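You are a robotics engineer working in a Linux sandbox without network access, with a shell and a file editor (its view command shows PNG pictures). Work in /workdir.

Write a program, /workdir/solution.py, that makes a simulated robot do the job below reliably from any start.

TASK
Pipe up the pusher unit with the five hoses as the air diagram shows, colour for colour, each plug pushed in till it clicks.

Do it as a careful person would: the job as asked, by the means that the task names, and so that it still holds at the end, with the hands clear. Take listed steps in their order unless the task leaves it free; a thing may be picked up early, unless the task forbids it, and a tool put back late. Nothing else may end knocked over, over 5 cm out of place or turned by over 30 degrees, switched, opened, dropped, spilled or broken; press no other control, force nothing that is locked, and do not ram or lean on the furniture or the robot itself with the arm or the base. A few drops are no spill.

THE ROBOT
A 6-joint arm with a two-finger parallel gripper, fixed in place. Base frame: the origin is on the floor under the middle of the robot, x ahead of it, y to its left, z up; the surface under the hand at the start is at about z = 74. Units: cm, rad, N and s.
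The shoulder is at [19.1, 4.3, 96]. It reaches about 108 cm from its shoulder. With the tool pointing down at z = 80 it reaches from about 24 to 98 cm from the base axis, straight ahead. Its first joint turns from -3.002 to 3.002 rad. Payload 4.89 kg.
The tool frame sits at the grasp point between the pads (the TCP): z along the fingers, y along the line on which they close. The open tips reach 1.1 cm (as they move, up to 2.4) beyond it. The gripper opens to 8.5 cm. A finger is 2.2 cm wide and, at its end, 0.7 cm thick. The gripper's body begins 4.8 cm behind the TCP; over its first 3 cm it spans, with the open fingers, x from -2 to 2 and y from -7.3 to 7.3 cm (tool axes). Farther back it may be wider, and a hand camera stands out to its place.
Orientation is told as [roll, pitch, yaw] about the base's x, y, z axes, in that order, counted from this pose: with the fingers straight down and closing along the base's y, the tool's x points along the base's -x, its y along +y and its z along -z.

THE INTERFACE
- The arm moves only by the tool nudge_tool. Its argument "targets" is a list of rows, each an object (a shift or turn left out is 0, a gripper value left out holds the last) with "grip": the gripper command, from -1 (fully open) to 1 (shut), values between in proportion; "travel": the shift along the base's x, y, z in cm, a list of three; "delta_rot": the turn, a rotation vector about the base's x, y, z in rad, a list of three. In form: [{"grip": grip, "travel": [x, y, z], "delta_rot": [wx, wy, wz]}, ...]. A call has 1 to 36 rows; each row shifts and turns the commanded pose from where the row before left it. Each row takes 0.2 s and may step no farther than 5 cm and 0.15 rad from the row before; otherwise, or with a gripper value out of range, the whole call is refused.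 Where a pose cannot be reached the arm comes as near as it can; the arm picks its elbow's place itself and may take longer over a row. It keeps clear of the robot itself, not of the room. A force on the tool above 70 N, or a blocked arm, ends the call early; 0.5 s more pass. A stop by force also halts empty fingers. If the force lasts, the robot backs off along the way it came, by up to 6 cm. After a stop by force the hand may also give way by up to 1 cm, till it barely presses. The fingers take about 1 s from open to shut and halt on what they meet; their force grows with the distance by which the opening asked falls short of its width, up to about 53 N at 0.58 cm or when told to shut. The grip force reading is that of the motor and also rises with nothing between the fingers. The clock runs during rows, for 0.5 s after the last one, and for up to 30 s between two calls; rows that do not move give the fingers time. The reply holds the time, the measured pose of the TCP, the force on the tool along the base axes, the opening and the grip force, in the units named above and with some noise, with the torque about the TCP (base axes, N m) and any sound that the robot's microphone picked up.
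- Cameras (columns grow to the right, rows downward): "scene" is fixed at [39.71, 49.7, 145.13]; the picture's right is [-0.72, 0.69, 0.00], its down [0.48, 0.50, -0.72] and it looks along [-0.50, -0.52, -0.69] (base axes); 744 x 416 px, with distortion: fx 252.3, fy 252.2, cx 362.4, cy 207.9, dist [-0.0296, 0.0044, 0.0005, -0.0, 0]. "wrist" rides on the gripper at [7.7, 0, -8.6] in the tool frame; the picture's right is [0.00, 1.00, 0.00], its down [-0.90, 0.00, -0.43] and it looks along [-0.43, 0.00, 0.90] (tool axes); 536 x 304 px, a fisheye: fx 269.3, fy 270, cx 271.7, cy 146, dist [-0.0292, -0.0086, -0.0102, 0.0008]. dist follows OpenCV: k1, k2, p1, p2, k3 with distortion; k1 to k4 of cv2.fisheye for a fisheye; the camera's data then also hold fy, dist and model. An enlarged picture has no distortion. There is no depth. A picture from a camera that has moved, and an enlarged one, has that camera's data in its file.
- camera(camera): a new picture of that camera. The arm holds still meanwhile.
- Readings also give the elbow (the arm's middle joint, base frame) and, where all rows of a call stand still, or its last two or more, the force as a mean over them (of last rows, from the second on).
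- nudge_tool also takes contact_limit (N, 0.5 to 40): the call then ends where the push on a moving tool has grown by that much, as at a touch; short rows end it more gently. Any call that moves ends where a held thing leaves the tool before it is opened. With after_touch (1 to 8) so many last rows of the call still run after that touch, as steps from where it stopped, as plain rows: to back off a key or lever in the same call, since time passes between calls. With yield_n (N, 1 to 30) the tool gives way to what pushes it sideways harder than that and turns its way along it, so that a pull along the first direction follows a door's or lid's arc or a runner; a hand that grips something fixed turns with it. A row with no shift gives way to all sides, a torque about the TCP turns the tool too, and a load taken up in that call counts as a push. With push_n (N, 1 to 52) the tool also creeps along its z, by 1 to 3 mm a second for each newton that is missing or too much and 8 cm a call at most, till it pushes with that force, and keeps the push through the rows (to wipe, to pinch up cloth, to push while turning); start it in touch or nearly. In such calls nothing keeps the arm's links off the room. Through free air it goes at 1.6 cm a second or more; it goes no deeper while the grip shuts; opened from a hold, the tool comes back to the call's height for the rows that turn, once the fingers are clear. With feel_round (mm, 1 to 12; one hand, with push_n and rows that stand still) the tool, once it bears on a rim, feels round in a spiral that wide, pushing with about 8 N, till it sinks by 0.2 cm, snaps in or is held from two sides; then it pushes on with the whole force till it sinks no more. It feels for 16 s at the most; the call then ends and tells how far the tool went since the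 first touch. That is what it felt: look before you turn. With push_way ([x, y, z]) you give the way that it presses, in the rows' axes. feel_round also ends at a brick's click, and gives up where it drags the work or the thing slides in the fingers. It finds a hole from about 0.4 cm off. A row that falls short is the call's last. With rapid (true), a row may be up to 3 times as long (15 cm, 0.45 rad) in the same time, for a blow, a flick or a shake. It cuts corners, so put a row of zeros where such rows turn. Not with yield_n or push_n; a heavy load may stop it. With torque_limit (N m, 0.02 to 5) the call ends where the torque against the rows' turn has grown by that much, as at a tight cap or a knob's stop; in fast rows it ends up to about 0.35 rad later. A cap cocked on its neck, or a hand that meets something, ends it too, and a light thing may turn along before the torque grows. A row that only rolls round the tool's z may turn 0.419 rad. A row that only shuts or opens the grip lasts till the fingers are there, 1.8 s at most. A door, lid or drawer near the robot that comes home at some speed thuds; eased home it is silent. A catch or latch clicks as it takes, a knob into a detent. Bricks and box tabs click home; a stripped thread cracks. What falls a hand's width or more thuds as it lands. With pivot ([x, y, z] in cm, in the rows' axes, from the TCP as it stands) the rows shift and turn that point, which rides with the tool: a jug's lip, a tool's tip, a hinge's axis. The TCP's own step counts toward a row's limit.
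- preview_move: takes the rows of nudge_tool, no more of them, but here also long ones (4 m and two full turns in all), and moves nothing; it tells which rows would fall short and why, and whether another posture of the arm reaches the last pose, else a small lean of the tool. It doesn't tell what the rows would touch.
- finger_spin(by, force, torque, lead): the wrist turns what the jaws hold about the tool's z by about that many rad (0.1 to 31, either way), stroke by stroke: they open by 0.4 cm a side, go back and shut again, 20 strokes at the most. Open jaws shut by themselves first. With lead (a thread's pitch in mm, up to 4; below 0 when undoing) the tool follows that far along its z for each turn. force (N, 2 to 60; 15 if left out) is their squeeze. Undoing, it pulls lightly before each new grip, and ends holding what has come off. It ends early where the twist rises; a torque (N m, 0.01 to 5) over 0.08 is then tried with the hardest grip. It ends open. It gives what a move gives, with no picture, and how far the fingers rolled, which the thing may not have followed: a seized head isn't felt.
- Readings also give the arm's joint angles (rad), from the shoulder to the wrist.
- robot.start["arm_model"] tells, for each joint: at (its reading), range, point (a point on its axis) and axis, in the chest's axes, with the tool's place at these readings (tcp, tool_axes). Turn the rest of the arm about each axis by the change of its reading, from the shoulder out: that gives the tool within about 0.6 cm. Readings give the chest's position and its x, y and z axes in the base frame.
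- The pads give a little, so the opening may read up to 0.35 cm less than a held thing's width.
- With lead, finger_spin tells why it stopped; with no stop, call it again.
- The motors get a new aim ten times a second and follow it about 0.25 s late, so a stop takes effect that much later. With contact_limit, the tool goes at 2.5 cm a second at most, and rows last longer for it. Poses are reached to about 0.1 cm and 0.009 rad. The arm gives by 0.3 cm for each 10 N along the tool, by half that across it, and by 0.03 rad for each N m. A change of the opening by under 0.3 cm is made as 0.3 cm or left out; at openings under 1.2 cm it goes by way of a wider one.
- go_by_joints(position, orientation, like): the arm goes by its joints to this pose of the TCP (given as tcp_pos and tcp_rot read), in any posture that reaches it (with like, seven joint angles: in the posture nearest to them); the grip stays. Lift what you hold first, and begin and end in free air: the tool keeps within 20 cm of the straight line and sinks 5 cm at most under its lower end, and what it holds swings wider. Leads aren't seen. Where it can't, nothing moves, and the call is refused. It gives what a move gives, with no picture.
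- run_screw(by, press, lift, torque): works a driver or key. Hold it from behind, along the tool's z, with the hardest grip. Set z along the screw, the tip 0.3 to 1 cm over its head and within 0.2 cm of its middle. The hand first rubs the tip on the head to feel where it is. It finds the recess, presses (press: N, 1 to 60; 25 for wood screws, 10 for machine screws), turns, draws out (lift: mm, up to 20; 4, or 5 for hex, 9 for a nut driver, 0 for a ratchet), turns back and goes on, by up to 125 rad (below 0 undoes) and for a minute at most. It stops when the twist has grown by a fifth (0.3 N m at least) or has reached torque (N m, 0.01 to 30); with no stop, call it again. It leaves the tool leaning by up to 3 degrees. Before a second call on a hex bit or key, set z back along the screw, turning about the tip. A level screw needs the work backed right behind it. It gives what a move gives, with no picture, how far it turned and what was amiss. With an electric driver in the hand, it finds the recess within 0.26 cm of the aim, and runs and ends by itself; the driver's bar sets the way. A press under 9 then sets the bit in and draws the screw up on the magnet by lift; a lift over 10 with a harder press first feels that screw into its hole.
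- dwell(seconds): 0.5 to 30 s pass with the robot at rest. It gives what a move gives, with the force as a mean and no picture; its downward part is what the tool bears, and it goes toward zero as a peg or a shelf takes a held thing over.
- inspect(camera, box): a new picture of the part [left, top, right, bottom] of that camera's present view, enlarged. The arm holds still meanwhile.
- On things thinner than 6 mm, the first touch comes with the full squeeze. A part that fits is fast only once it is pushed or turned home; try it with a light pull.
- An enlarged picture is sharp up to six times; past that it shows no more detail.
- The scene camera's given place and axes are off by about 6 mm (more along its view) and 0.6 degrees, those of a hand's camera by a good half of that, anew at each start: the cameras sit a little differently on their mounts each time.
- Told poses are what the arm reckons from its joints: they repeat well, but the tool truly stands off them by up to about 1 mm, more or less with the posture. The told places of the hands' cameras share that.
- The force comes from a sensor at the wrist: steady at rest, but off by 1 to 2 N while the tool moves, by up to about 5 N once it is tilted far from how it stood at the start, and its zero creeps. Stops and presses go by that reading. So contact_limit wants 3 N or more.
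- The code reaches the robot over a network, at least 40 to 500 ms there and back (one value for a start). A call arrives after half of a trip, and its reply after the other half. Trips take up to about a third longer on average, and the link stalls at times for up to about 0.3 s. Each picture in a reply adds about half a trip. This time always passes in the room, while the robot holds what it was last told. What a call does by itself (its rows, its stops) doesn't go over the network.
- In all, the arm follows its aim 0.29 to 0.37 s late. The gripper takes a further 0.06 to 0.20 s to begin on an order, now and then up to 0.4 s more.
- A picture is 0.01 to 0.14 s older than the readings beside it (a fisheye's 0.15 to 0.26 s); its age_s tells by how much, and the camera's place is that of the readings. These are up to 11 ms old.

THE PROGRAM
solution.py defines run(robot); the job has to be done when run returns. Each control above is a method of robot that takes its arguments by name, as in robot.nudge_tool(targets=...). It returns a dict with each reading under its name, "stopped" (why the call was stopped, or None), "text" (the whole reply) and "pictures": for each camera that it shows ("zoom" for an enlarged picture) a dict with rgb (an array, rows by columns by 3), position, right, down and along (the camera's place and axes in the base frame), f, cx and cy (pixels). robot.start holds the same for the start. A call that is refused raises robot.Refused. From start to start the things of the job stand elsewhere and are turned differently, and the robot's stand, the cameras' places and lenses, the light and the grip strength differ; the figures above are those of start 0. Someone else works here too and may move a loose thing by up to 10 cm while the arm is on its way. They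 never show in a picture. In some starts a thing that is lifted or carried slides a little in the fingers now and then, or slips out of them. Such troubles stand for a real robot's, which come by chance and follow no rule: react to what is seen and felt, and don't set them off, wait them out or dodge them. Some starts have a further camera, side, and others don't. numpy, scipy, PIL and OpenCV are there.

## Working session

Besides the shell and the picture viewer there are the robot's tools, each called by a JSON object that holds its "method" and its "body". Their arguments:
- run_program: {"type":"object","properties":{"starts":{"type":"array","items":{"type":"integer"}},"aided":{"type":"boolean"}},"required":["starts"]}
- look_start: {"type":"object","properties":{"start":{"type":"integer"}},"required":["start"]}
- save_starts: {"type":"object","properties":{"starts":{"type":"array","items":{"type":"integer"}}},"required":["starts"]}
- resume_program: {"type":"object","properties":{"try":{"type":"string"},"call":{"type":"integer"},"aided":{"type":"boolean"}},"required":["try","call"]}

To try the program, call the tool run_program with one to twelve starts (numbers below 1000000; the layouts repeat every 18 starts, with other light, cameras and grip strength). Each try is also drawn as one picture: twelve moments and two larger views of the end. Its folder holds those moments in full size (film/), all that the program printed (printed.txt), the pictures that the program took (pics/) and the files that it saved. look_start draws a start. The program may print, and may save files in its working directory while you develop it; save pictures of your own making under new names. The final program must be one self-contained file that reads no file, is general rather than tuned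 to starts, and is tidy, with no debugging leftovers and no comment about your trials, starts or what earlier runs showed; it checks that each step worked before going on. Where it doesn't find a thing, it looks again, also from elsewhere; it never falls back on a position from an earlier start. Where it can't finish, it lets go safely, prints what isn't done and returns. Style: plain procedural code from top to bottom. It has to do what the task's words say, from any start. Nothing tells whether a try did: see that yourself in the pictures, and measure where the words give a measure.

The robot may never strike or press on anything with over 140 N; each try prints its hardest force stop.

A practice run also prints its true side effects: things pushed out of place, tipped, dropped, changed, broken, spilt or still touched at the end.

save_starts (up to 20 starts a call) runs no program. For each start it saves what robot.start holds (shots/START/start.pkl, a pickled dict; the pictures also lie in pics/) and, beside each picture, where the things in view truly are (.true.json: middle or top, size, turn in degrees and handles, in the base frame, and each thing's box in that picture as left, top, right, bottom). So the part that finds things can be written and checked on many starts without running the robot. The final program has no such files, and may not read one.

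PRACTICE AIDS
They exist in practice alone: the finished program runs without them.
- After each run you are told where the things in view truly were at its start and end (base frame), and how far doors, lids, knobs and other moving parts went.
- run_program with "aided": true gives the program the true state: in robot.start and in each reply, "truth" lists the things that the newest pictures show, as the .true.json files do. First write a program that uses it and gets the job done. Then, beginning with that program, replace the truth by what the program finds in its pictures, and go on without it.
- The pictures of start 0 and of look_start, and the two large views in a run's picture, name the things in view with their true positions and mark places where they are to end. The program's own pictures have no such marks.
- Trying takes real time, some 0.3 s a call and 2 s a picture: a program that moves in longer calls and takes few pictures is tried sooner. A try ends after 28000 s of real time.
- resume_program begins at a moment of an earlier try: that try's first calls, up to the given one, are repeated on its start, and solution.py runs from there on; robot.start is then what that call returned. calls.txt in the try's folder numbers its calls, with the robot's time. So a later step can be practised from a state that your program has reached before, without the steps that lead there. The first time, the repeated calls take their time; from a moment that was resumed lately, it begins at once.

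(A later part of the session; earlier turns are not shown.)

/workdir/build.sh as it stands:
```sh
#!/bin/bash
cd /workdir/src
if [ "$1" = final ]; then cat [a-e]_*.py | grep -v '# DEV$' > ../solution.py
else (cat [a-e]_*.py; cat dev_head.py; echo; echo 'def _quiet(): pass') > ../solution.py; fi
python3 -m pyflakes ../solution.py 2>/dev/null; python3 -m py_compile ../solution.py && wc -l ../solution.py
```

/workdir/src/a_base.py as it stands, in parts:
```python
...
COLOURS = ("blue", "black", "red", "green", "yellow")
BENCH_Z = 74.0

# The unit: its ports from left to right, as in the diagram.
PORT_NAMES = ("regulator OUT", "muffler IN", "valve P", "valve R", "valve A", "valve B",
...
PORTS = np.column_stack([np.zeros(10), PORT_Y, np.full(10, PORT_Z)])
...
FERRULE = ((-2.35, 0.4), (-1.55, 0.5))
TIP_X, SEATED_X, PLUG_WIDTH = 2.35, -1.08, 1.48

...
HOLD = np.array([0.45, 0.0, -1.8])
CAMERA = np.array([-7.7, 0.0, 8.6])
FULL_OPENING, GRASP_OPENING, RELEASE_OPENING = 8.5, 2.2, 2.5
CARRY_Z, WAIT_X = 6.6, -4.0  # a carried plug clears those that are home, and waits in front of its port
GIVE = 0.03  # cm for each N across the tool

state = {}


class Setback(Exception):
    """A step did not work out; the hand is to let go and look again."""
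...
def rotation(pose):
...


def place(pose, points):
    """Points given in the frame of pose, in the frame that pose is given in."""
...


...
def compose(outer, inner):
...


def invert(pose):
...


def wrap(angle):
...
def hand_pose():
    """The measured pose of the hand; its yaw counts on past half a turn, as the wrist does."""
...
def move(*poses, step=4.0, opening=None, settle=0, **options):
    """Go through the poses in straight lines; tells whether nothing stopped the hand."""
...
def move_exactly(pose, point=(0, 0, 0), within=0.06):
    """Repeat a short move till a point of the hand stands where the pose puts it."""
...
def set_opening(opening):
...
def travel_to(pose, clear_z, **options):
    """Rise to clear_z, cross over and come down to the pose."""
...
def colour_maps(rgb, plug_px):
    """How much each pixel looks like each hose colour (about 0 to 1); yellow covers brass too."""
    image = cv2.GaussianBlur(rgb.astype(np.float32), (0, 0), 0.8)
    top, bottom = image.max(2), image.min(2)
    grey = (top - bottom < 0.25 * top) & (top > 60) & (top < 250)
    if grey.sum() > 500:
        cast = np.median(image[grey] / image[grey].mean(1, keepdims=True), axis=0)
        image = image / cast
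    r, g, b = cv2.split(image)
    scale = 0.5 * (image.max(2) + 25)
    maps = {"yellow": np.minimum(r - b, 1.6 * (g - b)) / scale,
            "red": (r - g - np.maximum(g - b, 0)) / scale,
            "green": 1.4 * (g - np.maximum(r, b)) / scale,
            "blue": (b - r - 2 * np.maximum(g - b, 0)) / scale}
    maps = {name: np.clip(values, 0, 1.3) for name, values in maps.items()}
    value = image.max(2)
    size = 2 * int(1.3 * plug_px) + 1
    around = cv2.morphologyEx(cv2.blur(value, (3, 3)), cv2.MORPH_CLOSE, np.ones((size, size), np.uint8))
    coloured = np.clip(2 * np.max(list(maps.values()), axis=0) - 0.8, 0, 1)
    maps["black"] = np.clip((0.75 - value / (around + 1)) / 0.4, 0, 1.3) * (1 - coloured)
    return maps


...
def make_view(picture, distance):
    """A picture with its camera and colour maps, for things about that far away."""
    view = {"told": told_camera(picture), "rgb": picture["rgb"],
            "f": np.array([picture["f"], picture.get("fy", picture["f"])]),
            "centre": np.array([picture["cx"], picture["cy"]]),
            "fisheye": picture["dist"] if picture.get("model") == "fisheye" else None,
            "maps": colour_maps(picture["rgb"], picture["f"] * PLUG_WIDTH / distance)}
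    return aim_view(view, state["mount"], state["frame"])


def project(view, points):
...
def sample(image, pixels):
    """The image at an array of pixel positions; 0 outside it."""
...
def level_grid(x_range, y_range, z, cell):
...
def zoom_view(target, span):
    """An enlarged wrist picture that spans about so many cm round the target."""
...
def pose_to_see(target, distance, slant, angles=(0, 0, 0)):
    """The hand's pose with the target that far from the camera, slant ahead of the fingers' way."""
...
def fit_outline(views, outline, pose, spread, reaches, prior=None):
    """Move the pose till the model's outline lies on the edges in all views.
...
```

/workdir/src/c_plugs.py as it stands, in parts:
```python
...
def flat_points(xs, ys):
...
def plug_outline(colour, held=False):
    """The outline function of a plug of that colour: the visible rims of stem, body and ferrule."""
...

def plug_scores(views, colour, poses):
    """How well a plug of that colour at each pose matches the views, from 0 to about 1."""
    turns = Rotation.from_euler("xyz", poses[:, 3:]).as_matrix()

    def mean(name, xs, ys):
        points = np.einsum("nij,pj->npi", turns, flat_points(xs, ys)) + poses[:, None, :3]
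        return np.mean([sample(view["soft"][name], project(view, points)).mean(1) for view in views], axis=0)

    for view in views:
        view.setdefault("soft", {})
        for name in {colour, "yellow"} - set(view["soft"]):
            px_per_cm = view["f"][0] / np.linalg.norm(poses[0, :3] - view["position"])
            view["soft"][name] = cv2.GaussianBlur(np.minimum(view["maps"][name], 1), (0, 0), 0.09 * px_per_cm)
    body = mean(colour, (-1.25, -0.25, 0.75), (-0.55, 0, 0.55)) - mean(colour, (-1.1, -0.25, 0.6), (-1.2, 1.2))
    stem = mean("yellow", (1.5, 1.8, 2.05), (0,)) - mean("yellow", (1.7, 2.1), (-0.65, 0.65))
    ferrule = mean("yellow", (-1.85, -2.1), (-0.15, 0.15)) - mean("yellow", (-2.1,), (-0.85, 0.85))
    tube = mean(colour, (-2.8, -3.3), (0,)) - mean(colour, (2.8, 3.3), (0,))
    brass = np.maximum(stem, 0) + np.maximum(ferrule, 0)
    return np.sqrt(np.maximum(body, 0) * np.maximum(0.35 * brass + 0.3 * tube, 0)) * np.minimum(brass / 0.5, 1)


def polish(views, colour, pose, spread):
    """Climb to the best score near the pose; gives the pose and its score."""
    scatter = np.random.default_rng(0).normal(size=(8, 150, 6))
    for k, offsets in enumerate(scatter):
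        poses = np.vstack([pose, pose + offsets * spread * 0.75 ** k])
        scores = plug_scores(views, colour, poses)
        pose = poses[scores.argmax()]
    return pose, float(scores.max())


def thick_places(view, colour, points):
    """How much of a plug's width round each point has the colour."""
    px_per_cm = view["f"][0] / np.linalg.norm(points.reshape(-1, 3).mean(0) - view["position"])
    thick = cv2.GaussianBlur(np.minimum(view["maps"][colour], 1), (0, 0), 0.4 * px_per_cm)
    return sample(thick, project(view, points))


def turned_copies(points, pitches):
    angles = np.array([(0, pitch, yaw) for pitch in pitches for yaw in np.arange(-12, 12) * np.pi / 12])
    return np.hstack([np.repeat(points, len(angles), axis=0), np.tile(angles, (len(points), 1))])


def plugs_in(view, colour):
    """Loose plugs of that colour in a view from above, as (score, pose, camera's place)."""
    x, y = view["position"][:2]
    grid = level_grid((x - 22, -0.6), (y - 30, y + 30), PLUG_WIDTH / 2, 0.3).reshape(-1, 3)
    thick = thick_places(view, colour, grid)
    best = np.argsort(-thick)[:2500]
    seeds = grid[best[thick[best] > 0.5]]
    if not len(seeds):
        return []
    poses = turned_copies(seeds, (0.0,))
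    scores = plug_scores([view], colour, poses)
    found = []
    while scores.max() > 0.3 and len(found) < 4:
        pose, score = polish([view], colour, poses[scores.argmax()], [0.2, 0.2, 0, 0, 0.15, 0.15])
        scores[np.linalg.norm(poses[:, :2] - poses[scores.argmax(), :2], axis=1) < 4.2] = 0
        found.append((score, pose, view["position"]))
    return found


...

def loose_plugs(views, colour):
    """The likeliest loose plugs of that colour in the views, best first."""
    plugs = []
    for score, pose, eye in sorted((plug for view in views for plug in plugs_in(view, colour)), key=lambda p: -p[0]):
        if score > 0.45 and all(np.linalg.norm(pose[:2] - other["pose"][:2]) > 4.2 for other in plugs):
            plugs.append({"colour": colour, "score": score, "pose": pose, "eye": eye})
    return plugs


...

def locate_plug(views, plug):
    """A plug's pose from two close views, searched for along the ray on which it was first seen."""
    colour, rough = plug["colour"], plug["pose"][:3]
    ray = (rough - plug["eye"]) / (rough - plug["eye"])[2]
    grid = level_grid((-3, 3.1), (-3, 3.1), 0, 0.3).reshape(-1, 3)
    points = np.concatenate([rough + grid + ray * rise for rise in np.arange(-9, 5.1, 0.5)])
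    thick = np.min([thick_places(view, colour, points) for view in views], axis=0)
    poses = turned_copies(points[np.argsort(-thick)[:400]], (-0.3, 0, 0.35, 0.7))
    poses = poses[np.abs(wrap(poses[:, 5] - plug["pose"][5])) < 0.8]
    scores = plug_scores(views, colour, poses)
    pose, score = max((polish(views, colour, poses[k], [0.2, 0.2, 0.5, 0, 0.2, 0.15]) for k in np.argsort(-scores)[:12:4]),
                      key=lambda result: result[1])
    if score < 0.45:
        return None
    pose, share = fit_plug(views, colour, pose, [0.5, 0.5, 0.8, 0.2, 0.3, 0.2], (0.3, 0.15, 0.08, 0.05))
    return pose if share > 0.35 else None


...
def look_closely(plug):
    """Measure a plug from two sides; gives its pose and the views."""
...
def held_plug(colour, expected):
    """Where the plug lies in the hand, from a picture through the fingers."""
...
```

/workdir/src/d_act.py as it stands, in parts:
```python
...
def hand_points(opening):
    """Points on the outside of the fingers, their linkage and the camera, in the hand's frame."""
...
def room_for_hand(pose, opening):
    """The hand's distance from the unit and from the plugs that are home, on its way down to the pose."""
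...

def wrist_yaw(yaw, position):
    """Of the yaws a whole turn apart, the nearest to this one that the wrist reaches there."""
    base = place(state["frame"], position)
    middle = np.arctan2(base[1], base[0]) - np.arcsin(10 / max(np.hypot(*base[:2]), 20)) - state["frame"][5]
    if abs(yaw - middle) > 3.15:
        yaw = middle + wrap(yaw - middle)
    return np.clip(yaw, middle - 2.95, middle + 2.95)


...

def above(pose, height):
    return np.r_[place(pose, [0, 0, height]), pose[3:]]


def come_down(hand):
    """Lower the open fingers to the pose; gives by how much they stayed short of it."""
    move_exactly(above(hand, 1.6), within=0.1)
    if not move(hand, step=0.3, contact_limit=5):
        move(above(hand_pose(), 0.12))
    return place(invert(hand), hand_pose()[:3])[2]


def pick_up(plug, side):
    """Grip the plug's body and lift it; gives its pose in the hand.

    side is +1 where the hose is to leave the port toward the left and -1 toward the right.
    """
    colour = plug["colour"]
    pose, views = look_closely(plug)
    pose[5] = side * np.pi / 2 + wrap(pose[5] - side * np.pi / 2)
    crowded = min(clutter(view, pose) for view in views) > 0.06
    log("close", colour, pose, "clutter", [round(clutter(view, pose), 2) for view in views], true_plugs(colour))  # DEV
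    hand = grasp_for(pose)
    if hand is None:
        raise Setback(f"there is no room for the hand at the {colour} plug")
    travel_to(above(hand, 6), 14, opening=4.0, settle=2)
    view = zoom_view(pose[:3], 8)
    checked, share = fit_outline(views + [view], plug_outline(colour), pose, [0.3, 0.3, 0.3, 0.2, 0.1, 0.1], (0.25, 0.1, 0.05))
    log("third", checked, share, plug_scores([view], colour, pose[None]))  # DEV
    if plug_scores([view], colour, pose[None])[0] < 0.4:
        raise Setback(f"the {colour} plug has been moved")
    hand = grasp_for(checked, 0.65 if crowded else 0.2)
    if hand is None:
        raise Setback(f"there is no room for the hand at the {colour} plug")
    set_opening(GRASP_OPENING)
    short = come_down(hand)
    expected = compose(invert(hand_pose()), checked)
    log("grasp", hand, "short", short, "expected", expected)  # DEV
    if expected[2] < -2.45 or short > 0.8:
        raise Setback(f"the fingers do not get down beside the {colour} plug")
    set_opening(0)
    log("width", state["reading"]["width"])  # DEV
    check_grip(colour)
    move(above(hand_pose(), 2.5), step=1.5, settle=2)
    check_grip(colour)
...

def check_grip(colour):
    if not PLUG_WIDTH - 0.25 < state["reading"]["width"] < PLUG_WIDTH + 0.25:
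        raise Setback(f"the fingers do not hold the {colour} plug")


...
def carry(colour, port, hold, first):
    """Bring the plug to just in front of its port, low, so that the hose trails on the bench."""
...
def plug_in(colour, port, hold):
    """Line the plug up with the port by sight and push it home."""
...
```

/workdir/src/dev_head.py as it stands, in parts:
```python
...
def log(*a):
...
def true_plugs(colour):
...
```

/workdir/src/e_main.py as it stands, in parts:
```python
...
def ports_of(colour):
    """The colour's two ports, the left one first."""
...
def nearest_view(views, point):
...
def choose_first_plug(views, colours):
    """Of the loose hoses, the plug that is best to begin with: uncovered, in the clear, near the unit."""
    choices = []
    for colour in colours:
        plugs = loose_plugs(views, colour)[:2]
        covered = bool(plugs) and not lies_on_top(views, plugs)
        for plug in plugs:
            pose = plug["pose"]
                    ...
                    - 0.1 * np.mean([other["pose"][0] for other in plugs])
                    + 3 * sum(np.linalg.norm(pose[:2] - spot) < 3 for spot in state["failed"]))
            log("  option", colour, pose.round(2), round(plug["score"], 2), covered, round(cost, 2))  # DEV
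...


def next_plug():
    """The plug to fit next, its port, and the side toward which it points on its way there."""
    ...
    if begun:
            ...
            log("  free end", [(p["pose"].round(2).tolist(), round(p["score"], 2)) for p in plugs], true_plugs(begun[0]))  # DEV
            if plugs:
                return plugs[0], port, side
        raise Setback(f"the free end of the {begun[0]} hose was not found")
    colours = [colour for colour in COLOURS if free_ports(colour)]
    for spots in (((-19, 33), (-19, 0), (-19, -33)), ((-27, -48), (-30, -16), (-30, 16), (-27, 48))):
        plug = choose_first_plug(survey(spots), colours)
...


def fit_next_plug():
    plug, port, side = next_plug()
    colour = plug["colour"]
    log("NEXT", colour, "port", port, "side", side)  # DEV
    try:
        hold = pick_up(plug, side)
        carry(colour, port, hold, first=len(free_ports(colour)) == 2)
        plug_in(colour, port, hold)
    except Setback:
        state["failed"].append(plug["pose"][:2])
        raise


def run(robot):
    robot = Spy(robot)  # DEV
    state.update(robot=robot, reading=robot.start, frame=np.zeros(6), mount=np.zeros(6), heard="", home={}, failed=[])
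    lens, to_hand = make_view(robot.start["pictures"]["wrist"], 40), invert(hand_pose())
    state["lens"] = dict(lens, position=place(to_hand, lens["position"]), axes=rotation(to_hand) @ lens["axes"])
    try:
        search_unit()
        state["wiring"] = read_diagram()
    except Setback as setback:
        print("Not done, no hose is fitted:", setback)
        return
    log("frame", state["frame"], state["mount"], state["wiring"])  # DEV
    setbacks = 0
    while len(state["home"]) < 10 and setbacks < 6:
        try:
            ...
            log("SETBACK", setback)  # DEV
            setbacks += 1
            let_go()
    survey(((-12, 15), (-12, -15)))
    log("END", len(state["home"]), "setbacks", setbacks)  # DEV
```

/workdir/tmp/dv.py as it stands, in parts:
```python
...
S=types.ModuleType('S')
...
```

```bash
cd /workdir; python3 - <<'E'
import re
def sub(path, old, new, count=1):
    s=open(path).read(); assert old in s, (path, old); open(path,'w').write(s.replace(old,new,count))
def cut(path, start, end, new):
    s=open(path).read(); i=s.index(start); j=s.index(end,i) if end else len(s); open(path,'w').write(s[:i]+new+s[j:])

sub('src/a_base.py','TIP_X, SEATED_X, PLUG_WIDTH = 2.35, -1.08, 1.48','TIP_X, SEATED_X, PLUG_WIDTH, TUBE_WIDTH = 2.35, -1.08, 1.48, 0.6')
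sub('src/a_base.py','GIVE = 0.03  # cm for each N across the tool\n','''GIVE = 0.03  # cm for each N across the tool

# The arm: its first joint's place, the wrist's offset from it and height over the TCP, the last joint's range.
FIRST_JOINT, ARM_OFFSET, WRIST_HEIGHT, WRIST_RANGE = np.array([6.0, 0.0, 0.0]), 13.35, 24.2, 2.98
''')
sub('src/a_base.py','''    maps["black"] = np.clip((0.75 - value / (around + 1)) / 0.4, 0, 1.3) * (1 - coloured)
''','''    dark = np.clip((0.75 - value / (around + 1)) / 0.4, 0, 1.3)
    gleam = cv2.getStructuringElement(cv2.MORPH_ELLIPSE, (2 * int(0.3 * plug_px) + 1,) * 2)
    maps["black"] = cv2.morphologyEx(dark * (1 - coloured), cv2.MORPH_CLOSE, gleam) * (1 - coloured)
''')

cut('src/c_plugs.py','    for view in views:\n        view.setdefault("soft"','def polish','''    sides = [mean(colour, (-1.25, -0.25, 0.75), (0.5 * side,)) for side in (-1, 1)]
    beside = [mean(colour, (-1.1, -0.25, 0.6), (1.15 * side,)) for side in (-1, 1)]
    body = 0.7 * np.min(sides, axis=0) + 0.3 * mean(colour, (-1.25, 0.75), (-0.5, 0, 0.5)) - 0.4 * np.sum(beside, axis=0)
    stem = mean("yellow", (1.5, 1.8, 2.05), (0,)) - mean("yellow", (1.7, 2.1), (-0.65, 0.65)) - 0.5 * mean("yellow", (2.8, 3.2), (0,))
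    ferrule = mean("yellow", (-1.85, -2.1), (-0.15, 0.15)) - mean("yellow", (-2.1,), (-0.85, 0.85))
    tube = mean(colour, (-2.8, -3.3), (0,)) - mean(colour, (2.8, 3.3), (0,))
    ends = 0.35 * np.maximum(stem, 0) + 0.35 * np.maximum(ferrule, 0)
    return np.maximum(body, 0) * np.sqrt(np.maximum(ends + 0.3 * tube, 0)) * np.minimum(ends / 0.18, 1)


''')
sub('src/c_plugs.py','''sample(view["soft"][name], project(view, points)).mean(1) for view in views], axis=0)''','''sample(blurred(view, name, 0.09), project(view, points)).mean(1) for view in views], axis=0)''')
sub('src/c_plugs.py','def plug_scores(','''def blurred(view, colour, width):
    """The colour's map, blurred by so many cm."""
    if (colour, width) not in view["maps"]:
        view["maps"][colour, width] = cv2.GaussianBlur(np.minimum(view["maps"][colour], 1), (0, 0), width * view["px_per_cm"])
    return view["maps"][colour, width]


def plug_scores(''')
cut('src/c_plugs.py','    px_per_cm = view["f"][0] / np.linalg.norm(points.reshape','def turned_copies','''    return sample(blurred(view, colour, 0.4), project(view, points))


''')
sub('src/a_base.py','''            "maps": colour_maps(''','''            "px_per_cm": picture["f"] / distance,
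            "maps": colour_maps(''')
sub('src/c_plugs.py','poses = turned_copies(seeds, (0.0,))','poses = turned_copies(seeds, (0.0, 0.7))')
sub('src/c_plugs.py','while scores.max() > 0.3 and','while scores.max() > 0.2 and')
cut('src/c_plugs.py','def loose_plugs','def locate_plug','''def shows_seated_plug(plug):
    """Whether the line of sight to this plug meets one that is home."""
    sight = plug["pose"][:3] - plug["eye"]
    return any(np.linalg.norm(np.cross(PORTS[port] + [SEATED_X, 0, 0] - plug["eye"], sight)) < 2.5 * np.linalg.norm(sight)
               for port, colour in state["home"].items() if colour == plug["colour"])


def loose_plugs(views, colour):
    """The likeliest loose plugs of that colour in the views, best first."""
    plugs = []
    for score, pose, eye in sorted((plug for view in views for plug in plugs_in(view, colour)), key=lambda p: -p[0]):
        plug = {"colour": colour, "score": score, "pose": pose, "eye": eye}
        if score > 0.3 and not shows_seated_plug(plug) and all(np.linalg.norm(pose[:2] - other["pose"][:2]) > 4.2 for other in plugs):
            plugs.append(plug)
    return plugs


def hose_cover(view, points, colours=COLOURS):
    """Whether each point looks covered by some hose or plug."""
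    pixels = project(view, points)
    return np.any([sample(view["maps"][colour], pixels) > (0.95 if colour == "black" else 0.6)
                   for colour in colours], axis=0)


def clutter(view, pose, room=(1.1, 1.85)):
    """The share of the fingers' room beside the pose that hoses take up, on the worse side."""
    level = np.r_[pose[:3], 0, pose[4:]]
    return max(hose_cover(view, place(level, flat_points(np.arange(-1.6, 0.8, 0.2), side * np.linspace(*room, 6)))).mean()
               for side in (-1, 1))


def overlaid(view, colour, pose):
    """The share of a plug's body that other hoses lie across."""
    others = [other for other in COLOURS if other not in (colour, "black")]
    points = place(np.r_[pose[:3], 0, pose[4:]], flat_points(np.arange(-1.1, 0.7, 0.15), (-0.4, 0, 0.4)))
    hidden = sample(view["maps"][colour], project(view, points)) < 0.35
    return (hidden & hose_cover(view, points, others if colour == "black" else others + ["black"])).mean()


def trace_tube(view, colour, pose):
    """The tube's course behind a plug as seen from above: a level pose every half cm."""
    sight = place(pose, [FERRULE[0][0], 0, 0]) - view["position"]
    start = view["position"] + sight * (TUBE_WIDTH - view["position"][2]) / sight[2]
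    paths, scores = np.array([[np.r_[start, 0, 0, pose[5]]]]), np.zeros(1)
    for _ in range(28):
        bends = np.tile(np.linspace(-0.2, 0.2, 5), len(paths))
        paths = np.repeat(paths, 5, axis=0)
        ends = paths[:, -1].copy()
        ends[:, 5] += bends
        ends[:, :2] -= 0.5 * np.column_stack([np.cos(ends[:, 5]), np.sin(ends[:, 5])])
        scores = np.repeat(scores, 5) + sample(blurred(view, colour, 0.2), project(view, ends[:, :3])) - 3 * bends ** 2
        best = np.argsort(-scores)[:400]
        paths, scores = np.concatenate([paths, ends[:, None]], axis=1)[best], scores[best]
    return paths[0]


''')
sub('src/c_plugs.py','    if score < 0.45:\n        return None\n    pose, share = fit_plug','    log("  located", pose, score)  # DEV\n    if score < 0.3:\n        return None\n    pose, share = fit_plug')

cut('src/d_act.py','def wrist_yaw','def above','''def wrist_angle(hand):
    """The last joint's angle at this pose, counted on with the yaw; None too near the arm's own axis."""
    pose = compose(state["frame"], hand)
    x, y, _ = place(pose, [0, 0, WRIST_HEIGHT]) - FIRST_JOINT
    if np.hypot(x, y) < ARM_OFFSET + 5:
        return None
    first = np.arctan2(y, x) - np.arcsin(ARM_OFFSET / np.hypot(x, y))
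    across = np.array([-np.sin(first), np.cos(first), 0]) @ rotation(pose)
    rough = first - hand[5] - state["frame"][5]
    return rough + wrap(np.arctan2(-across[0], across[1]) - rough)


def grasp_at(point, hold, pitch, yaw, opening):
    """The hand's pose with this point at hold, leaning no more than the unit demands; None if there is none."""
    for lean in (0, 0.1, -0.1, 0.2, -0.2, 0.3, -0.3, 0.4, -0.4):
        for less, twist in ((less, twist) for less in (0, 0.15, 0.3) for twist in (0, 0.08, 0.16)):
            angles = np.r_[lean, pitch - less, yaw - twist * np.sign(yaw)]
            up = rotation(np.r_[0, 0, 0, angles])
            hand = np.r_[point - up @ hold, angles]
            if point[2] > 0.2:
                lowest = place(hand, hand_points(opening))[:, 2].min()
                hand[:3] += up[:, 2] * np.clip(0.15 - lowest, 0, 0.55)
            angle = wrist_angle(hand)
            if angle is not None and abs(angle) < WRIST_RANGE:
                if room_for_hand(hand, opening) > 0.25:
                    return hand
                break
    return None


def grasp_for(pose):
    return grasp_at(pose[:3], HOLD, np.clip(pose[4], -0.35, 0.6), pose[5], GRASP_OPENING) if pose[4] < 0.95 else None


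''')
cut('src/d_act.py','def come_down','def check_grip','''def come_down(hand):
    """Lower the open fingers to the pose; gives by how much they stayed short of it."""
    if not move_exactly(above(hand, 1.8), within=0.1):
        raise Setback("the hand does not get to its place")
    if not move(hand, step=0.3, contact_limit=5):
        move(above(hand_pose(), 0.12))
    return place(invert(hand), hand_pose()[:3])[2]


def pick_up(colour, pose, views):
    """Grip the plug's body and lift it; gives its pose in the hand."""
    travel_to(above(grasp_for(pose), 6), 14, opening=4.0, settle=2)
    view = zoom_view(pose[:3], 8)
    checked, share = fit_outline(views + [view], plug_outline(colour), pose, [0.3, 0.3, 0.3, 0.2, 0.1, 0.1], (0.25, 0.1, 0.05))
    log("third", checked, share, plug_scores([view], colour, pose[None]))  # DEV
    if plug_scores([view], colour, checked[None])[0] < 0.6 * plug_scores(views, colour, pose[None])[0]:
        raise Setback(f"the {colour} plug has been moved")
    hand = grasp_for(checked)
    if hand is None:
        raise Setback(f"there is no room for the hand at the {colour} plug")
    set_opening(GRASP_OPENING)
    short = come_down(hand)
    expected = compose(invert(hand_pose()), checked)
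    log("grasp", hand, "short", short, "expected", expected)  # DEV
    if expected[2] < -2.3:
        raise Setback(f"the fingers do not get down beside the {colour} plug")
    set_opening(0)
    log("width", state["reading"]["width"])  # DEV
    check_grip(colour)
    move(above(hand_pose(), 2.5), step=1.5, settle=2)
    check_grip(colour)
    return held_plug(colour, expected * [1, 0, 1, 0, 1, 0])[0]


def grip_on_tube(view, colour, pose):
    """The hand's pose for the clearest stretch of tube a little behind the plug."""
    choices = []
    for k, spot in list(enumerate(trace_tube(view, colour, pose)))[4:-2]:
        shown = sample(view["maps"][colour], project(view, place(spot, flat_points((-1, -0.5, 0, 0.5, 1), (0,))))) > 0.5
        hand = grasp_at(spot[:3] - [0, 0, TUBE_WIDTH / 2], np.array([0, 0, -2.2]), 0, wrap(2 * spot[5]) / 2, TUBE_OPENING)
        if hand is not None and shown.mean() > 0.7:
            cost = (10 * clutter(view, spot, (0.6, 1.6)) + 0.06 * abs(k - 8) + 3 * abs(hand[3]) + 3 * (1 - shown.mean())
                    + failures_at(spot) + (0.3 * max(BENCH_X - spot[0], 0) if pose[2] < 0.4 else 0))
            choices.append((cost, hand))
    if not choices:
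        raise Setback(f"there is no room for the hand at the {colour} hose")
    return min(choices, key=lambda choice: choice[0])[1]


def better_place(view, colour, pose, anchor, side):
    """A turn and shift of the hose's end that brings its plug to a clear place; anchor is its port, if it has one."""
    if anchor is None:
        way = np.array([np.cos(pose[5]), np.sin(pose[5]), 0])
        moves = [np.r_[x - pose[0], along * way[1], 0, 0, 0, 0] for x in np.arange(-20, -6, 2.0) for along in (-3, 0, 3, 6)]
        costs = [0.05 * np.linalg.norm(motion[:2]) for motion in moves]
    else:
        pivot = np.r_[PORTS[anchor] - [6, 0, 0], 0, 0, 0]
        now = np.arctan2(*(pivot[:2] - pose[:2])[::-1])
        bearings = -side * np.arange(0.15, 1.1, 0.1)
        moves = [compose(pivot + [0, 0, 0, 0, 0, bearing - now], invert(pivot)) for bearing in bearings]
        costs = [2 * abs(abs(bearing) - 0.7) for bearing in bearings]
    others = [other for other in COLOURS if other != colour]
    room = flat_points(np.arange(-3, 3.1, 0.3), np.arange(-2.7, 2.8, 0.3))
    for k, motion in enumerate(moves):
        landing = compose(motion, np.r_[pose[:2], PLUG_WIDTH / 2, 0, 0, pose[5]])
        costs[k] += (15 * hose_cover(view, place(landing, room), others).mean() + failures_at(landing)
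                     + max(4 - np.linalg.norm(landing[:2] - pose[:2]), 0))
    return moves[int(np.argmin(costs))]


def shift_hose(colour, pose, anchor, side):
    """Take the hose by its tube and lay it so that its plug can be gripped."""
    target = np.r_[place(pose, [-6, 0, 0])[:2], 0]
    travel_to(pose_to_see(target, 32, 0.12, (0, 0.12, 0)), 14, settle=2, opening=FULL_OPENING)
    view = zoom_view(target, 32)
    hand = grip_on_tube(view, colour, pose)
    motion = better_place(view, colour, pose, anchor, side)
    laid = compose(motion, np.r_[hand[:2], 2.9, 0, 0, hand[5]])
    laid[5] = hand[5] + motion[5]
    log("SHIFT", colour, hand, "to", laid)  # DEV
    travel_to(above(hand, 6), 14, opening=TUBE_OPENING)
    short = come_down(hand)
    set_opening(TUBE_WIDTH - 0.25)
    log("  short", short, "width", state["reading"]["width"], state["reading"]["grasp_force"])  # DEV
    if short > 0.5 or state["reading"]["width"] > TUBE_WIDTH + 0.3:
        state["failed"].append(hand[:2])
        raise Setback(f"the fingers do not hold the {colour} hose")
    if not move(above(hand_pose(), 3.5), above(laid, 3.5), step=1.5) or not move(laid, step=0.5, contact_limit=5):
        state["failed"].append(hand[:2])
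    set_opening(RELEASE_OPENING)
    move(above(hand_pose(), 8), step=2.0)


def failures_at(pose):
    """How often something went wrong about there."""
    return sum(np.linalg.norm(pose[:2] - spot) < 2.5 for spot in state["failed"])


''')
sub('src/a_base.py','FULL_OPENING, GRASP_OPENING, RELEASE_OPENING = 8.5, 2.2, 2.5','FULL_OPENING, GRASP_OPENING, TUBE_OPENING, RELEASE_OPENING = 8.5, 2.2, 1.5, 2.5')
sub('src/a_base.py','BENCH_Z = 74.0\n','BENCH_Z = 74.0\nBENCH_X = -22.0  # the bench reaches at least this far in front of the ports\n')
sub('src/e_main.py','+ 3 * sum(np.linalg.norm(pose[:2] - spot) < 3 for spot in state["failed"]))','+ 20 * overlaid(nearest_view(views, pose), colour, pose) + 3 * failures_at(pose))')
sub('src/e_main.py','''            if plugs:
                return plugs[0], port, side''','''            plugs = [plug for plug in plugs if plug["score"] - 0.1 * failures_at(plug["pose"]) > 0.3]
            if plugs:
                return plugs[0], port, side''')
cut('src/e_main.py','def fit_next_plug','def run','''def fit_next_plug():
    """Fit one more plug, or else shift its hose so that it can be fitted."""
    plug, port, side = next_plug()
    colour, pose = plug["colour"], plug["pose"]
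    anchor = next((other for other in ports_of(colour) if other in state["home"]), None)
    log("NEXT", colour, "port", port, "side", side)  # DEV
    try:
        pose, views = look_closely(plug)
        pose[5] = side * np.pi / 2 + wrap(pose[5] - side * np.pi / 2)
        log("close", colour, pose, "clutter", [round(float(clutter(view, pose)), 2) for view in views], [round(float(overlaid(view, colour, pose)), 2) for view in views], true_plugs(colour))  # DEV
        blocked = (grasp_for(pose) is None or min(clutter(view, pose) for view in views) > 0.15
                   or min(overlaid(view, colour, pose) for view in views) > 0.1)
        if blocked and anchor is None and not failures_at(pose):
            raise Setback(f"the {colour} plug is hemmed in")
        if grasp_for(pose) is None or blocked != (failures_at(pose) % 3 == 2):
            shift_hose(colour, pose, anchor, side)
            state["failed"].append(pose[:2])
            return
        hold = pick_up(colour, pose, views)
        carry(colour, port, hold, first=anchor is None)
        plug_in(colour, port, hold)
    except Setback:
        state["failed"].append(pose[:2])
        raise


''')
sub('src/e_main.py','''    setbacks = 0
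    while len(state["home"]) < 10 and setbacks < 6:''','''    while len(state["home"]) < 10 and len(state["failed"]) < 12:''')
sub('src/e_main.py','''            setbacks += 1
''','''            if "found" in str(setback): break  # DEV
''')
sub('src/e_main.py','"setbacks", setbacks)','"setbacks", len(state["failed"]))')
E
./build.sh
cat > tmp/t_p.py <<'E'
import sys; sys.path.insert(0,'/workdir/tmp')
from dv import *
S.state.update(home={},failed=[])
S.log=lambda *a:None
for f in sys.argv[1:]:
    v=view(f,46)
    for c in S.COLOURS:
        tr=[S.place(S.invert(S.state['frame']),t['centre']) for t in v['truth'] or [] if t['name']==c+' hose plug']
        ps=S.loose_plugs([v],c)
        print(f[-8:-4],c,[(p['pose'][:2].round(1).tolist(),round(p['score'],2),'T' if tr and min(np.linalg.norm(p['pose'][:2]-t[:2]) for t in tr)<1 else 'F') for p in ps],'miss',[t.round(1).tolist() for t in tr if not any(np.linalg.norm(p['pose'][:2]-t[:2])<1 for p in ps)])
E
python3 tmp/t_p.py runs/008_start0/v002[468].pkl
```

```text
1100 ../solution.py
0024 blue [([-10.7, 41.1], 0.8, 'T'), ([-13.1, 8.2], 0.54, 'T')] miss []
0024 black [([-21.4, 39.6], 0.81, 'T')] miss [[-18.3, 6.3, 0.7]]
0024 red [([-4.3, 19.9], 0.78, 'T')] miss [[-2.2, -13.2, 0.8]]
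0024 green [] miss [[-20.1, -2.0, 0.7], [-16.9, -35.4, 0.7]]
0024 yellow [] miss [[-1.4, 3.8, 0.7], [-8.2, -29.0, 0.7]]
0026 blue [([-13.2, 7.7], 0.83, 'T')] miss [[-10.8, 41.1, 0.7]]
0026 black [([-18.4, 6.1], 0.86, 'T'), ([-2.5, 19.2], 0.33, 'F')] miss [[-21.5, 39.7, 0.7]]
0026 red [([-4.3, 20.2], 0.8, 'T'), ([-2.1, -13.5], 0.66, 'T')] miss []
0026 green [([-20.0, -2.2], 0.88, 'T')] miss [[-16.9, -35.4, 0.7]]
0026 yellow [([-7.2, -25.9], 0.77, 'F'), ([-1.0, 4.7], 0.61, 'F'), ([-3.5, -11.3], 0.58, 'F'), ([-2.1, -0.7], 0.47, 'F')] miss [[-1.4, 3.8, 0.7], [-8.2, -29.0, 0.7]]
0028 blue [] miss [[-10.8, 41.1, 0.7], [-13.2, 7.7, 0.7]]
0028 black [] miss [[-21.5, 39.7, 0.7], [-18.3, 6.3, 0.7]]
0028 red [([-2.7, -8.9], 0.4, 'F')] miss [[-4.3, 20.1, 0.7], [-2.2, -13.2, 0.8]]
0028 green [([-16.9, -35.4], 0.85, 'T')] miss [[-20.1, -2.0, 0.7]]
0028 yellow [([-8.2, -28.9], 0.83, 'T'), ([-3.1, -10.9], 0.58, 'F'), ([-6.8, -24.3], 0.42, 'F'), ([-5.4, -14.9], 0.4, 'F')] miss [[-1.4, 3.8, 0.7]]
```

```bash
cd /workdir; cat > tmp/t_m.py <<'E'
import sys; sys.path.insert(0,'/workdir/tmp')
from dv import *
S.state.update(home={},failed=[])
v=view('runs/008_start0/v0026.pkl',46)
g=S.level_grid((-12,2),(-32,24),0.74,0.04)[::-1,::-1]
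px=S.project(v,g)
ims=[S.sample(v['rgb'],px)[...,::-1]]+[cv2.cvtColor((S.sample(v['maps'][c],px)*195).astype(np.uint8),cv2.COLOR_GRAY2BGR) for c in ('yellow','red')]
cv2.imwrite('tmp/s.png',np.vstack(ims))
for p in S.plugs_in(v,'yellow'): print(p[0],p[1])
print(v['px_per_cm'])
E
python3 tmp/t_m.py
```

```text
0.7744230628013611 [ -7.153 -25.926   0.74    0.      0.763  -1.087]
0.6099323034286499 [-0.957  4.65   0.74   0.     0.755  1.063]
0.5800115466117859 [ -3.495 -11.31    0.74    0.      0.717   0.294]
0.46578913927078247 [-2.121 -0.68   0.74   0.    -0.236 -2.01 ]
10.960869565217392
```

View /workdir/tmp/s.png

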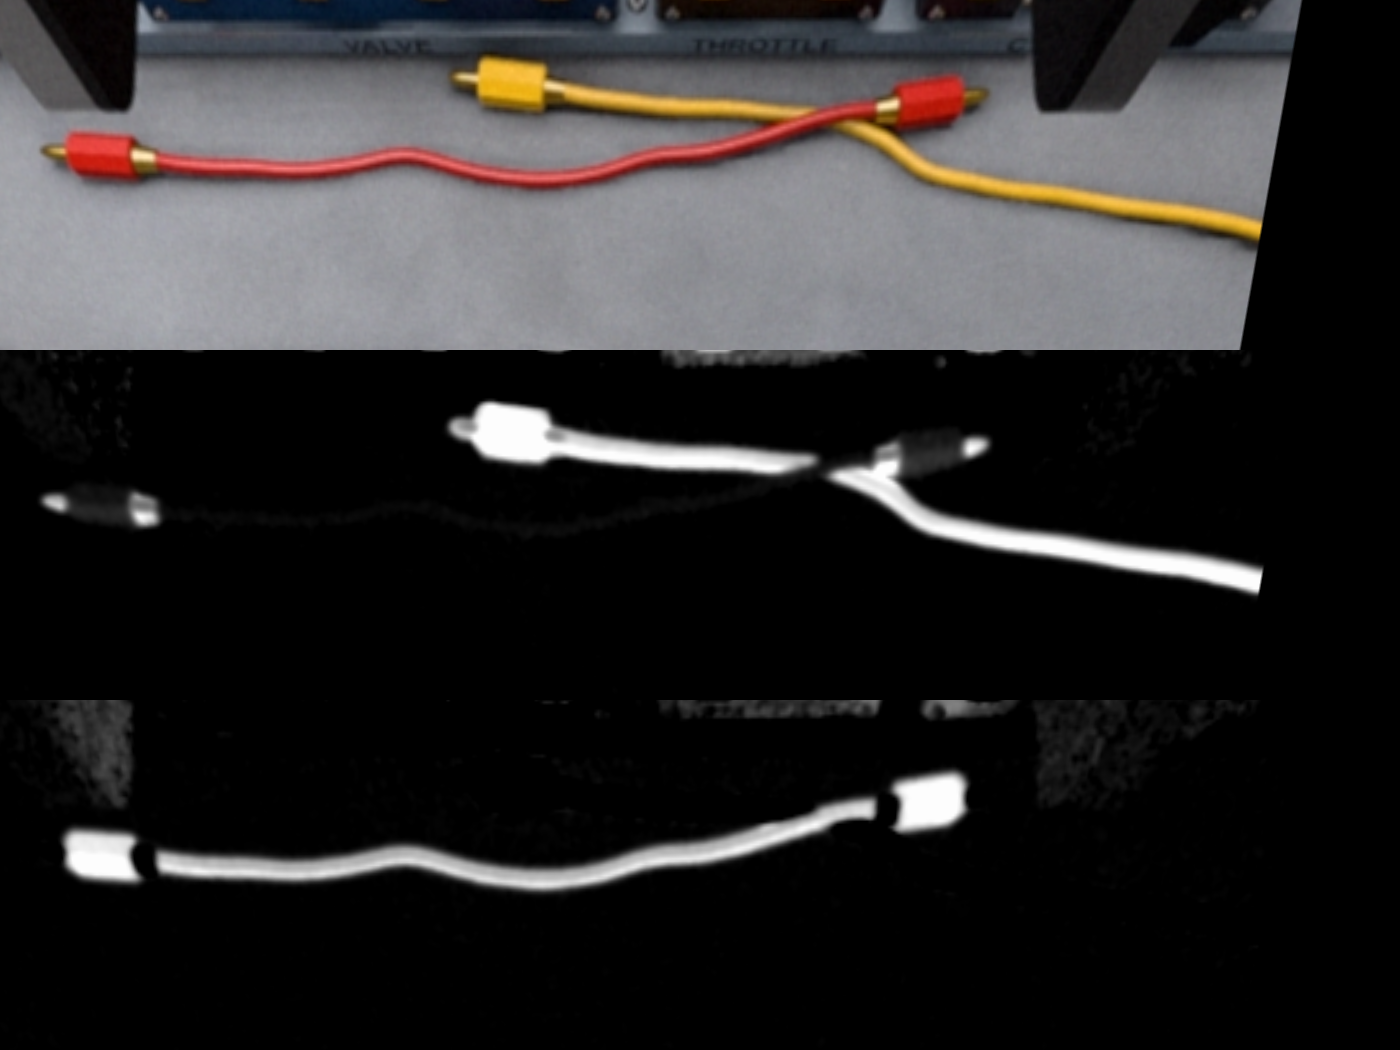

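```bash
cd /workdir; cat > tmp/ed.py <<'E'
def sub(path, old, new, count=1):
    path='/workdir/src/'+path
    s=open(path).read(); assert old in s, (path, old); open(path,'w').write(s.replace(old,new,count))
def cut(path, start, end, new):
    path='/workdir/src/'+path
    s=open(path).read(); i=s.index(start); j=s.index(end,i) if end else len(s); open(path,'w').write(s[:i]+new+s[j:])
E
cd tmp; python3 - <<'E'
from ed import *
sub('a_base.py','maps = {name: np.clip(values, 0, 1.3) for name, values in maps.items()}','maps = {name: np.maximum(values, 0) for name, values in maps.items()}')
cut('c_plugs.py','def blurred','def plug_scores','''def blurred(view, colour, width):
    """The colour's shapes, cut out at half their strength and blurred by so many cm."""
    if (colour, width) not in view["maps"]:
        strength = view["maps"][colour]
        peak = cv2.dilate(strength, np.ones((2 * int(0.12 * view["px_per_cm"]) + 5,) * 2, np.uint8))
        shapes = np.clip((strength / np.maximum(peak, 0.7) - 0.4) / 0.3, 0, 1)
        view["maps"][colour, width] = cv2.GaussianBlur(shapes, (0, 0), width * view["px_per_cm"])
    return view["maps"][colour, width]


''')
sub('c_plugs.py','''        scores = plug_scores(views, colour, poses)
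        pose = poses[scores.argmax()]''','''        poses[:, 4] = np.clip(poses[:, 4], -0.6, 1.2)
        scores = plug_scores(views, colour, poses)
        pose = poses[scores.argmax()]''')
sub('e_main.py','((-19, 33), (-19, 0), (-19, -33))','((-16, 32), (-16, 0), (-16, -32))')
E
cd ..; python3 tmp/t_p.py runs/008_start0/v002[468].pkl | sed 's/miss.*//'
```

```text
0024 blue [([-10.7, 41.1], 0.92, 'T'), ([-13.2, 8.2], 0.57, 'T')] 
0024 black [([-21.4, 39.6], 0.92, 'T')] 
0024 red [([-4.2, 19.9], 0.93, 'T')] 
0024 green [] 
0024 yellow [] 
0026 blue [([-13.2, 7.7], 0.95, 'T')] 
0026 black [([-18.3, 6.2], 0.91, 'T'), ([-2.4, 19.2], 0.39, 'F')] 
0026 red [([-4.2, 20.1], 0.89, 'T'), ([-2.1, -13.4], 0.77, 'T')] 
0026 green [([-20.0, -2.2], 0.97, 'T')] 
0026 yellow [([-1.4, 3.5], 0.75, 'T'), ([-7.2, -25.9], 0.69, 'F'), ([-3.3, -11.0], 0.65, 'F'), ([-2.3, -5.0], 0.46, 'F')] 
0028 blue [] 
0028 black [([-0.9, -13.2], 0.35, 'F')] 
0028 red [([-2.8, -8.7], 0.39, 'F')] 
0028 green [([-16.9, -35.4], 0.94, 'T')] 
0028 yellow [([-8.2, -29.1], 0.95, 'T'), ([-3.1, -11.0], 0.56, 'F'), ([-6.8, -24.0], 0.45, 'F')] 
```

```bash
cd /workdir/tmp; python3 - <<'E'
from ed import *
sub('c_plugs.py','''        poses[:, 4] = np.clip(poses[:, 4], -0.6, 1.2)
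''','')
sub('c_plugs.py','''    return np.maximum(body, 0) * np.sqrt(np.maximum(ends + 0.3 * tube, 0)) * np.minimum(ends / 0.18, 1)''',
'''    thick = np.clip((np.mean([thick_places(view, colour, poses[:, :3] - 0.25 * turns[:, :, 0]) for view in views], axis=0) - 0.5) / 0.3, 0, 1)
    possible = (poses[:, 4] > -0.45) & (poses[:, 4] < np.where(poses[:, 0] < BENCH_X, 1.25, 0.4))
    return possible * thick * np.maximum(body, 0) * np.sqrt(np.maximum(ends + 0.3 * tube, 0)) * np.minimum(ends / 0.18, 1)''')
E
cd ..; python3 tmp/t_p.py runs/008_start0/v002[468].pkl | sed 's/miss.*//' | grep -v '\[\] $'; ./build.sh
```

```text
0024 blue [([-10.7, 41.1], 0.92, 'T'), ([-13.2, 7.4], 0.47, 'T')] 
0024 black [([-21.4, 39.6], 0.92, 'T')] 
0024 red [([-4.2, 19.9], 0.93, 'T')] 
0026 blue [([-13.2, 7.7], 0.95, 'T')] 
0026 black [([-18.3, 6.2], 0.92, 'T')] 
0026 red [([-4.2, 20.1], 0.89, 'T'), ([-2.1, -13.4], 0.77, 'T')] 
0026 green [([-20.0, -2.2], 0.97, 'T')] 
0026 yellow [([-1.4, 3.5], 0.75, 'T'), ([-3.2, -10.9], 0.37, 'F')] 
0028 black [([-0.9, -13.2], 0.35, 'F')] 
0028 green [([-16.9, -35.4], 0.94, 'T')] 
0028 yellow [([-8.2, -29.1], 0.95, 'T')] 
1105 ../solution.py
```

{"method": "run_program", "body": {"starts": [0,1,2], "aided": true}}

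```text
start 0: the program ran to its end; ended at 826 s after 519 calls; force stops 0; side effects: none; picture: runs/009_start0/film.png
truly, at the start (base frame, cm): blue hose middle [71.0, -16.7, 74.4]; blue hose plug middle [83.7, -5.7, 74.7], turned -49.0 degrees; blue hose plug middle [58.4, -27.7, 74.7], turned -49.0 degrees; black hose middle [64.4, -12.1, 74.4]; black hose plug middle [75.1, 0.8, 74.7], turned -39.0 degrees; black hose plug middle [53.8, -25.1, 74.7], turned -39.0 degrees; red hose middle [61.7, -37.1, 74.5]; red hose plug middle [73.5, -25.2, 74.7], turned -49.0 degrees; red hose plug middle [51.5, -50.3, 74.8], turned -41.0 degrees; green hose middle [36.0, -42.7, 74.4]; green hose plug middle [46.7, -29.8, 74.7], turned -39.0 degrees; green hose plug middle [25.4, -55.7, 74.7], turned -39.0 degrees; yellow hose middle [50.4, -48.5, 74.4]; yellow hose plug middle [64.0, -38.8, 74.7], turned -52.0 degrees; yellow hose plug middle [36.1, -57.3, 74.7], turned -61.0 degrees; pusher unit middle [65.1, -45.2, 78.8], turned -135.0 degrees
truly, at the end (base frame, cm): blue hose middle [70.4, -22.8, 78.0]; blue hose plug middle [82.5, -20.7, 78.5], turned -130.0 degrees; blue hose plug middle [72.2, -31.0, 78.5], turned 50.0 degrees; black hose middle [66.6, -24.2, 78.2]; black hose plug middle [77.3, -26.0, 78.5], turned -135.0 degrees; black hose plug middle [69.2, -34.2, 78.5], turned 44.0 degrees; red hose middle [61.6, -33.9, 77.9]; red hose plug middle [66.0, -37.4, 78.5], turned 51.0 degrees; red hose plug middle [58.7, -44.7, 78.5], turned 41.0 degrees; green hose middle [51.1, -40.5, 77.7]; green hose plug middle [62.8, -40.5, 78.5], turned -135.0 degrees; green hose plug middle [51.6, -51.9, 78.5], turned 48.0 degrees;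 yellow hose middle [43.9, -47.6, 77.8]; yellow hose plug middle [55.5, -48.0, 78.5], turned -136.0 degrees; yellow hose plug middle [44.9, -58.7, 78.5], turned 46.0 degrees; pusher unit middle [65.1, -45.2, 78.8], turned -135.0 degrees

start 1: the program ran to its end; ended at 330 s after 222 calls; force stops 0; side effects: none; picture: runs/009_start1/film.png
truly, at the start (base frame, cm): blue hose middle [67.7, -13.1, 74.4]; blue hose plug middle [78.6, -0.4, 74.7], turned -40.0 degrees; blue hose plug middle [56.8, -25.9, 74.7], turned -40.0 degrees; black hose middle [50.1, -19.2, 74.4]; black hose plug middle [63.3, -8.8, 74.7], turned -52.0 degrees; black hose plug middle [37.0, -29.6, 74.7], turned -52.0 degrees; red hose middle [54.0, -31.4, 74.4]; red hose plug middle [65.0, -18.7, 74.7], turned -41.0 degrees; red hose plug middle [43.1, -44.1, 74.7], turned -41.0 degrees; green hose middle [38.7, -41.8, 74.4]; green hose plug middle [47.4, -27.5, 74.7], turned -33.0 degrees; green hose plug middle [30.1, -56.2, 74.7], turned -32.0 degrees; yellow hose middle [32.5, -54.8, 74.8]; yellow hose plug middle [48.6, -50.5, 74.7], turned 100.0 degrees; yellow hose plug middle [17.9, -62.5, 74.7], turned -56.0 degrees; pusher unit middle [57.9, -48.4, 78.8], turned -128.0 degrees
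truly, at the end (base frame, cm): blue hose middle [67.3, -12.8, 74.4]; blue hose plug middle [78.5, -0.4, 74.7], turned -40.0 degrees; blue hose plug middle [55.2, -24.4, 74.7], turned -50.0 degrees; black hose middle [49.3, -19.5, 74.4]; black hose plug middle [62.6, -9.3, 74.7], turned -51.0 degrees; black hose plug middle [35.8, -29.3, 74.7], turned -56.0 degrees; red hose middle [47.4, -39.5, 77.6]; red hose plug middle [57.9, -40.5, 78.5], turned -128.0 degrees; red hose plug middle [51.4, -48.8, 78.5], turned 54.0 degrees; green hose middle [38.6, -41.7, 74.4]; green hose plug middle [47.4, -27.5, 74.7], turned -34.0 degrees; green hose plug middle [30.1, -56.2, 74.7], turned -32.0 degrees; yellow hose middle [36.1, -50.6, 76.1]; yellow hose plug middle [43.4, -36.7, 74.8], turned 140.0 degrees; yellow hose plug middle [39.4, -64.2, 78.5], turned 52.0 degrees; pusher unit middle [57.9, -48.4, 78.8], turned -128.0 degrees

start 2: the program ran to its end; ended at 658 s after 453 calls; force stops 0; side effects: none; picture: runs/009_start2/film.png
truly, at the start (base frame, cm): blue hose middle [70.4, -30.7, 74.4]; blue hose plug middle [77.9, -15.7, 74.7], turned -26.0 degrees; blue hose plug middle [63.0, -45.7, 74.7], turned -27.0 degrees; black hose middle [55.2, -24.2, 74.4]; black hose plug middle [67.1, -12.5, 74.7], turned -45.0 degrees; black hose plug middle [43.3, -36.1, 74.7], turned -45.0 degrees; red hose middle [51.4, -46.4, 74.6]; red hose plug middle [64.7, -37.0, 74.7], turned -45.0 degrees; red hose plug middle [35.5, -50.7, 74.7], turned 96.0 degrees; green hose middle [41.3, -56.5, 74.7]; green hose plug middle [48.2, -41.3, 74.8], turned -28.0 degrees; green hose plug middle [32.7, -70.8, 74.7], turned -35.0 degrees; yellow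 hose middle [36.0, -74.2, 74.4]; yellow hose plug middle [50.1, -65.0, 74.7], turned -57.0 degrees; yellow hose plug middle [22.1, -83.5, 74.7], turned -57.0 degrees
truly, at the end (base frame, cm): blue hose middle [72.2, -35.6, 77.4]; blue hose plug middle [83.7, -36.1, 78.5], turned -132.0 degrees; blue hose plug middle [73.5, -46.4, 78.5], turned 48.0 degrees; black hose middle [67.8, -39.7, 77.6]; black hose plug middle [78.4, -41.4, 78.4], turned -132.0 degrees; black hose plug middle [70.4, -49.7, 78.5], turned 49.0 degrees; red hose middle [57.0, -50.6, 77.9]; red hose plug middle [67.3, -52.8, 78.5], turned -135.0 degrees; red hose plug middle [59.9, -60.4, 78.5], turned -134.0 degrees; green hose middle [52.3, -56.2, 77.6]; green hose plug middle [64.1, -56.1, 78.5], turned -130.0 degrees; green hose plug middle [53.0, -67.5, 78.5], turned 47.0 degrees; yellow hose middle [45.2, -63.3, 77.3]; yellow hose plug middle [56.8, -63.6, 78.5], turned -131.0 degrees; yellow hose plug middle [46.3, -74.3, 78.5], turned 48.0 degrees; pusher unit middle [66.4, -60.7, 78.8], turned -134.0 degrees
```

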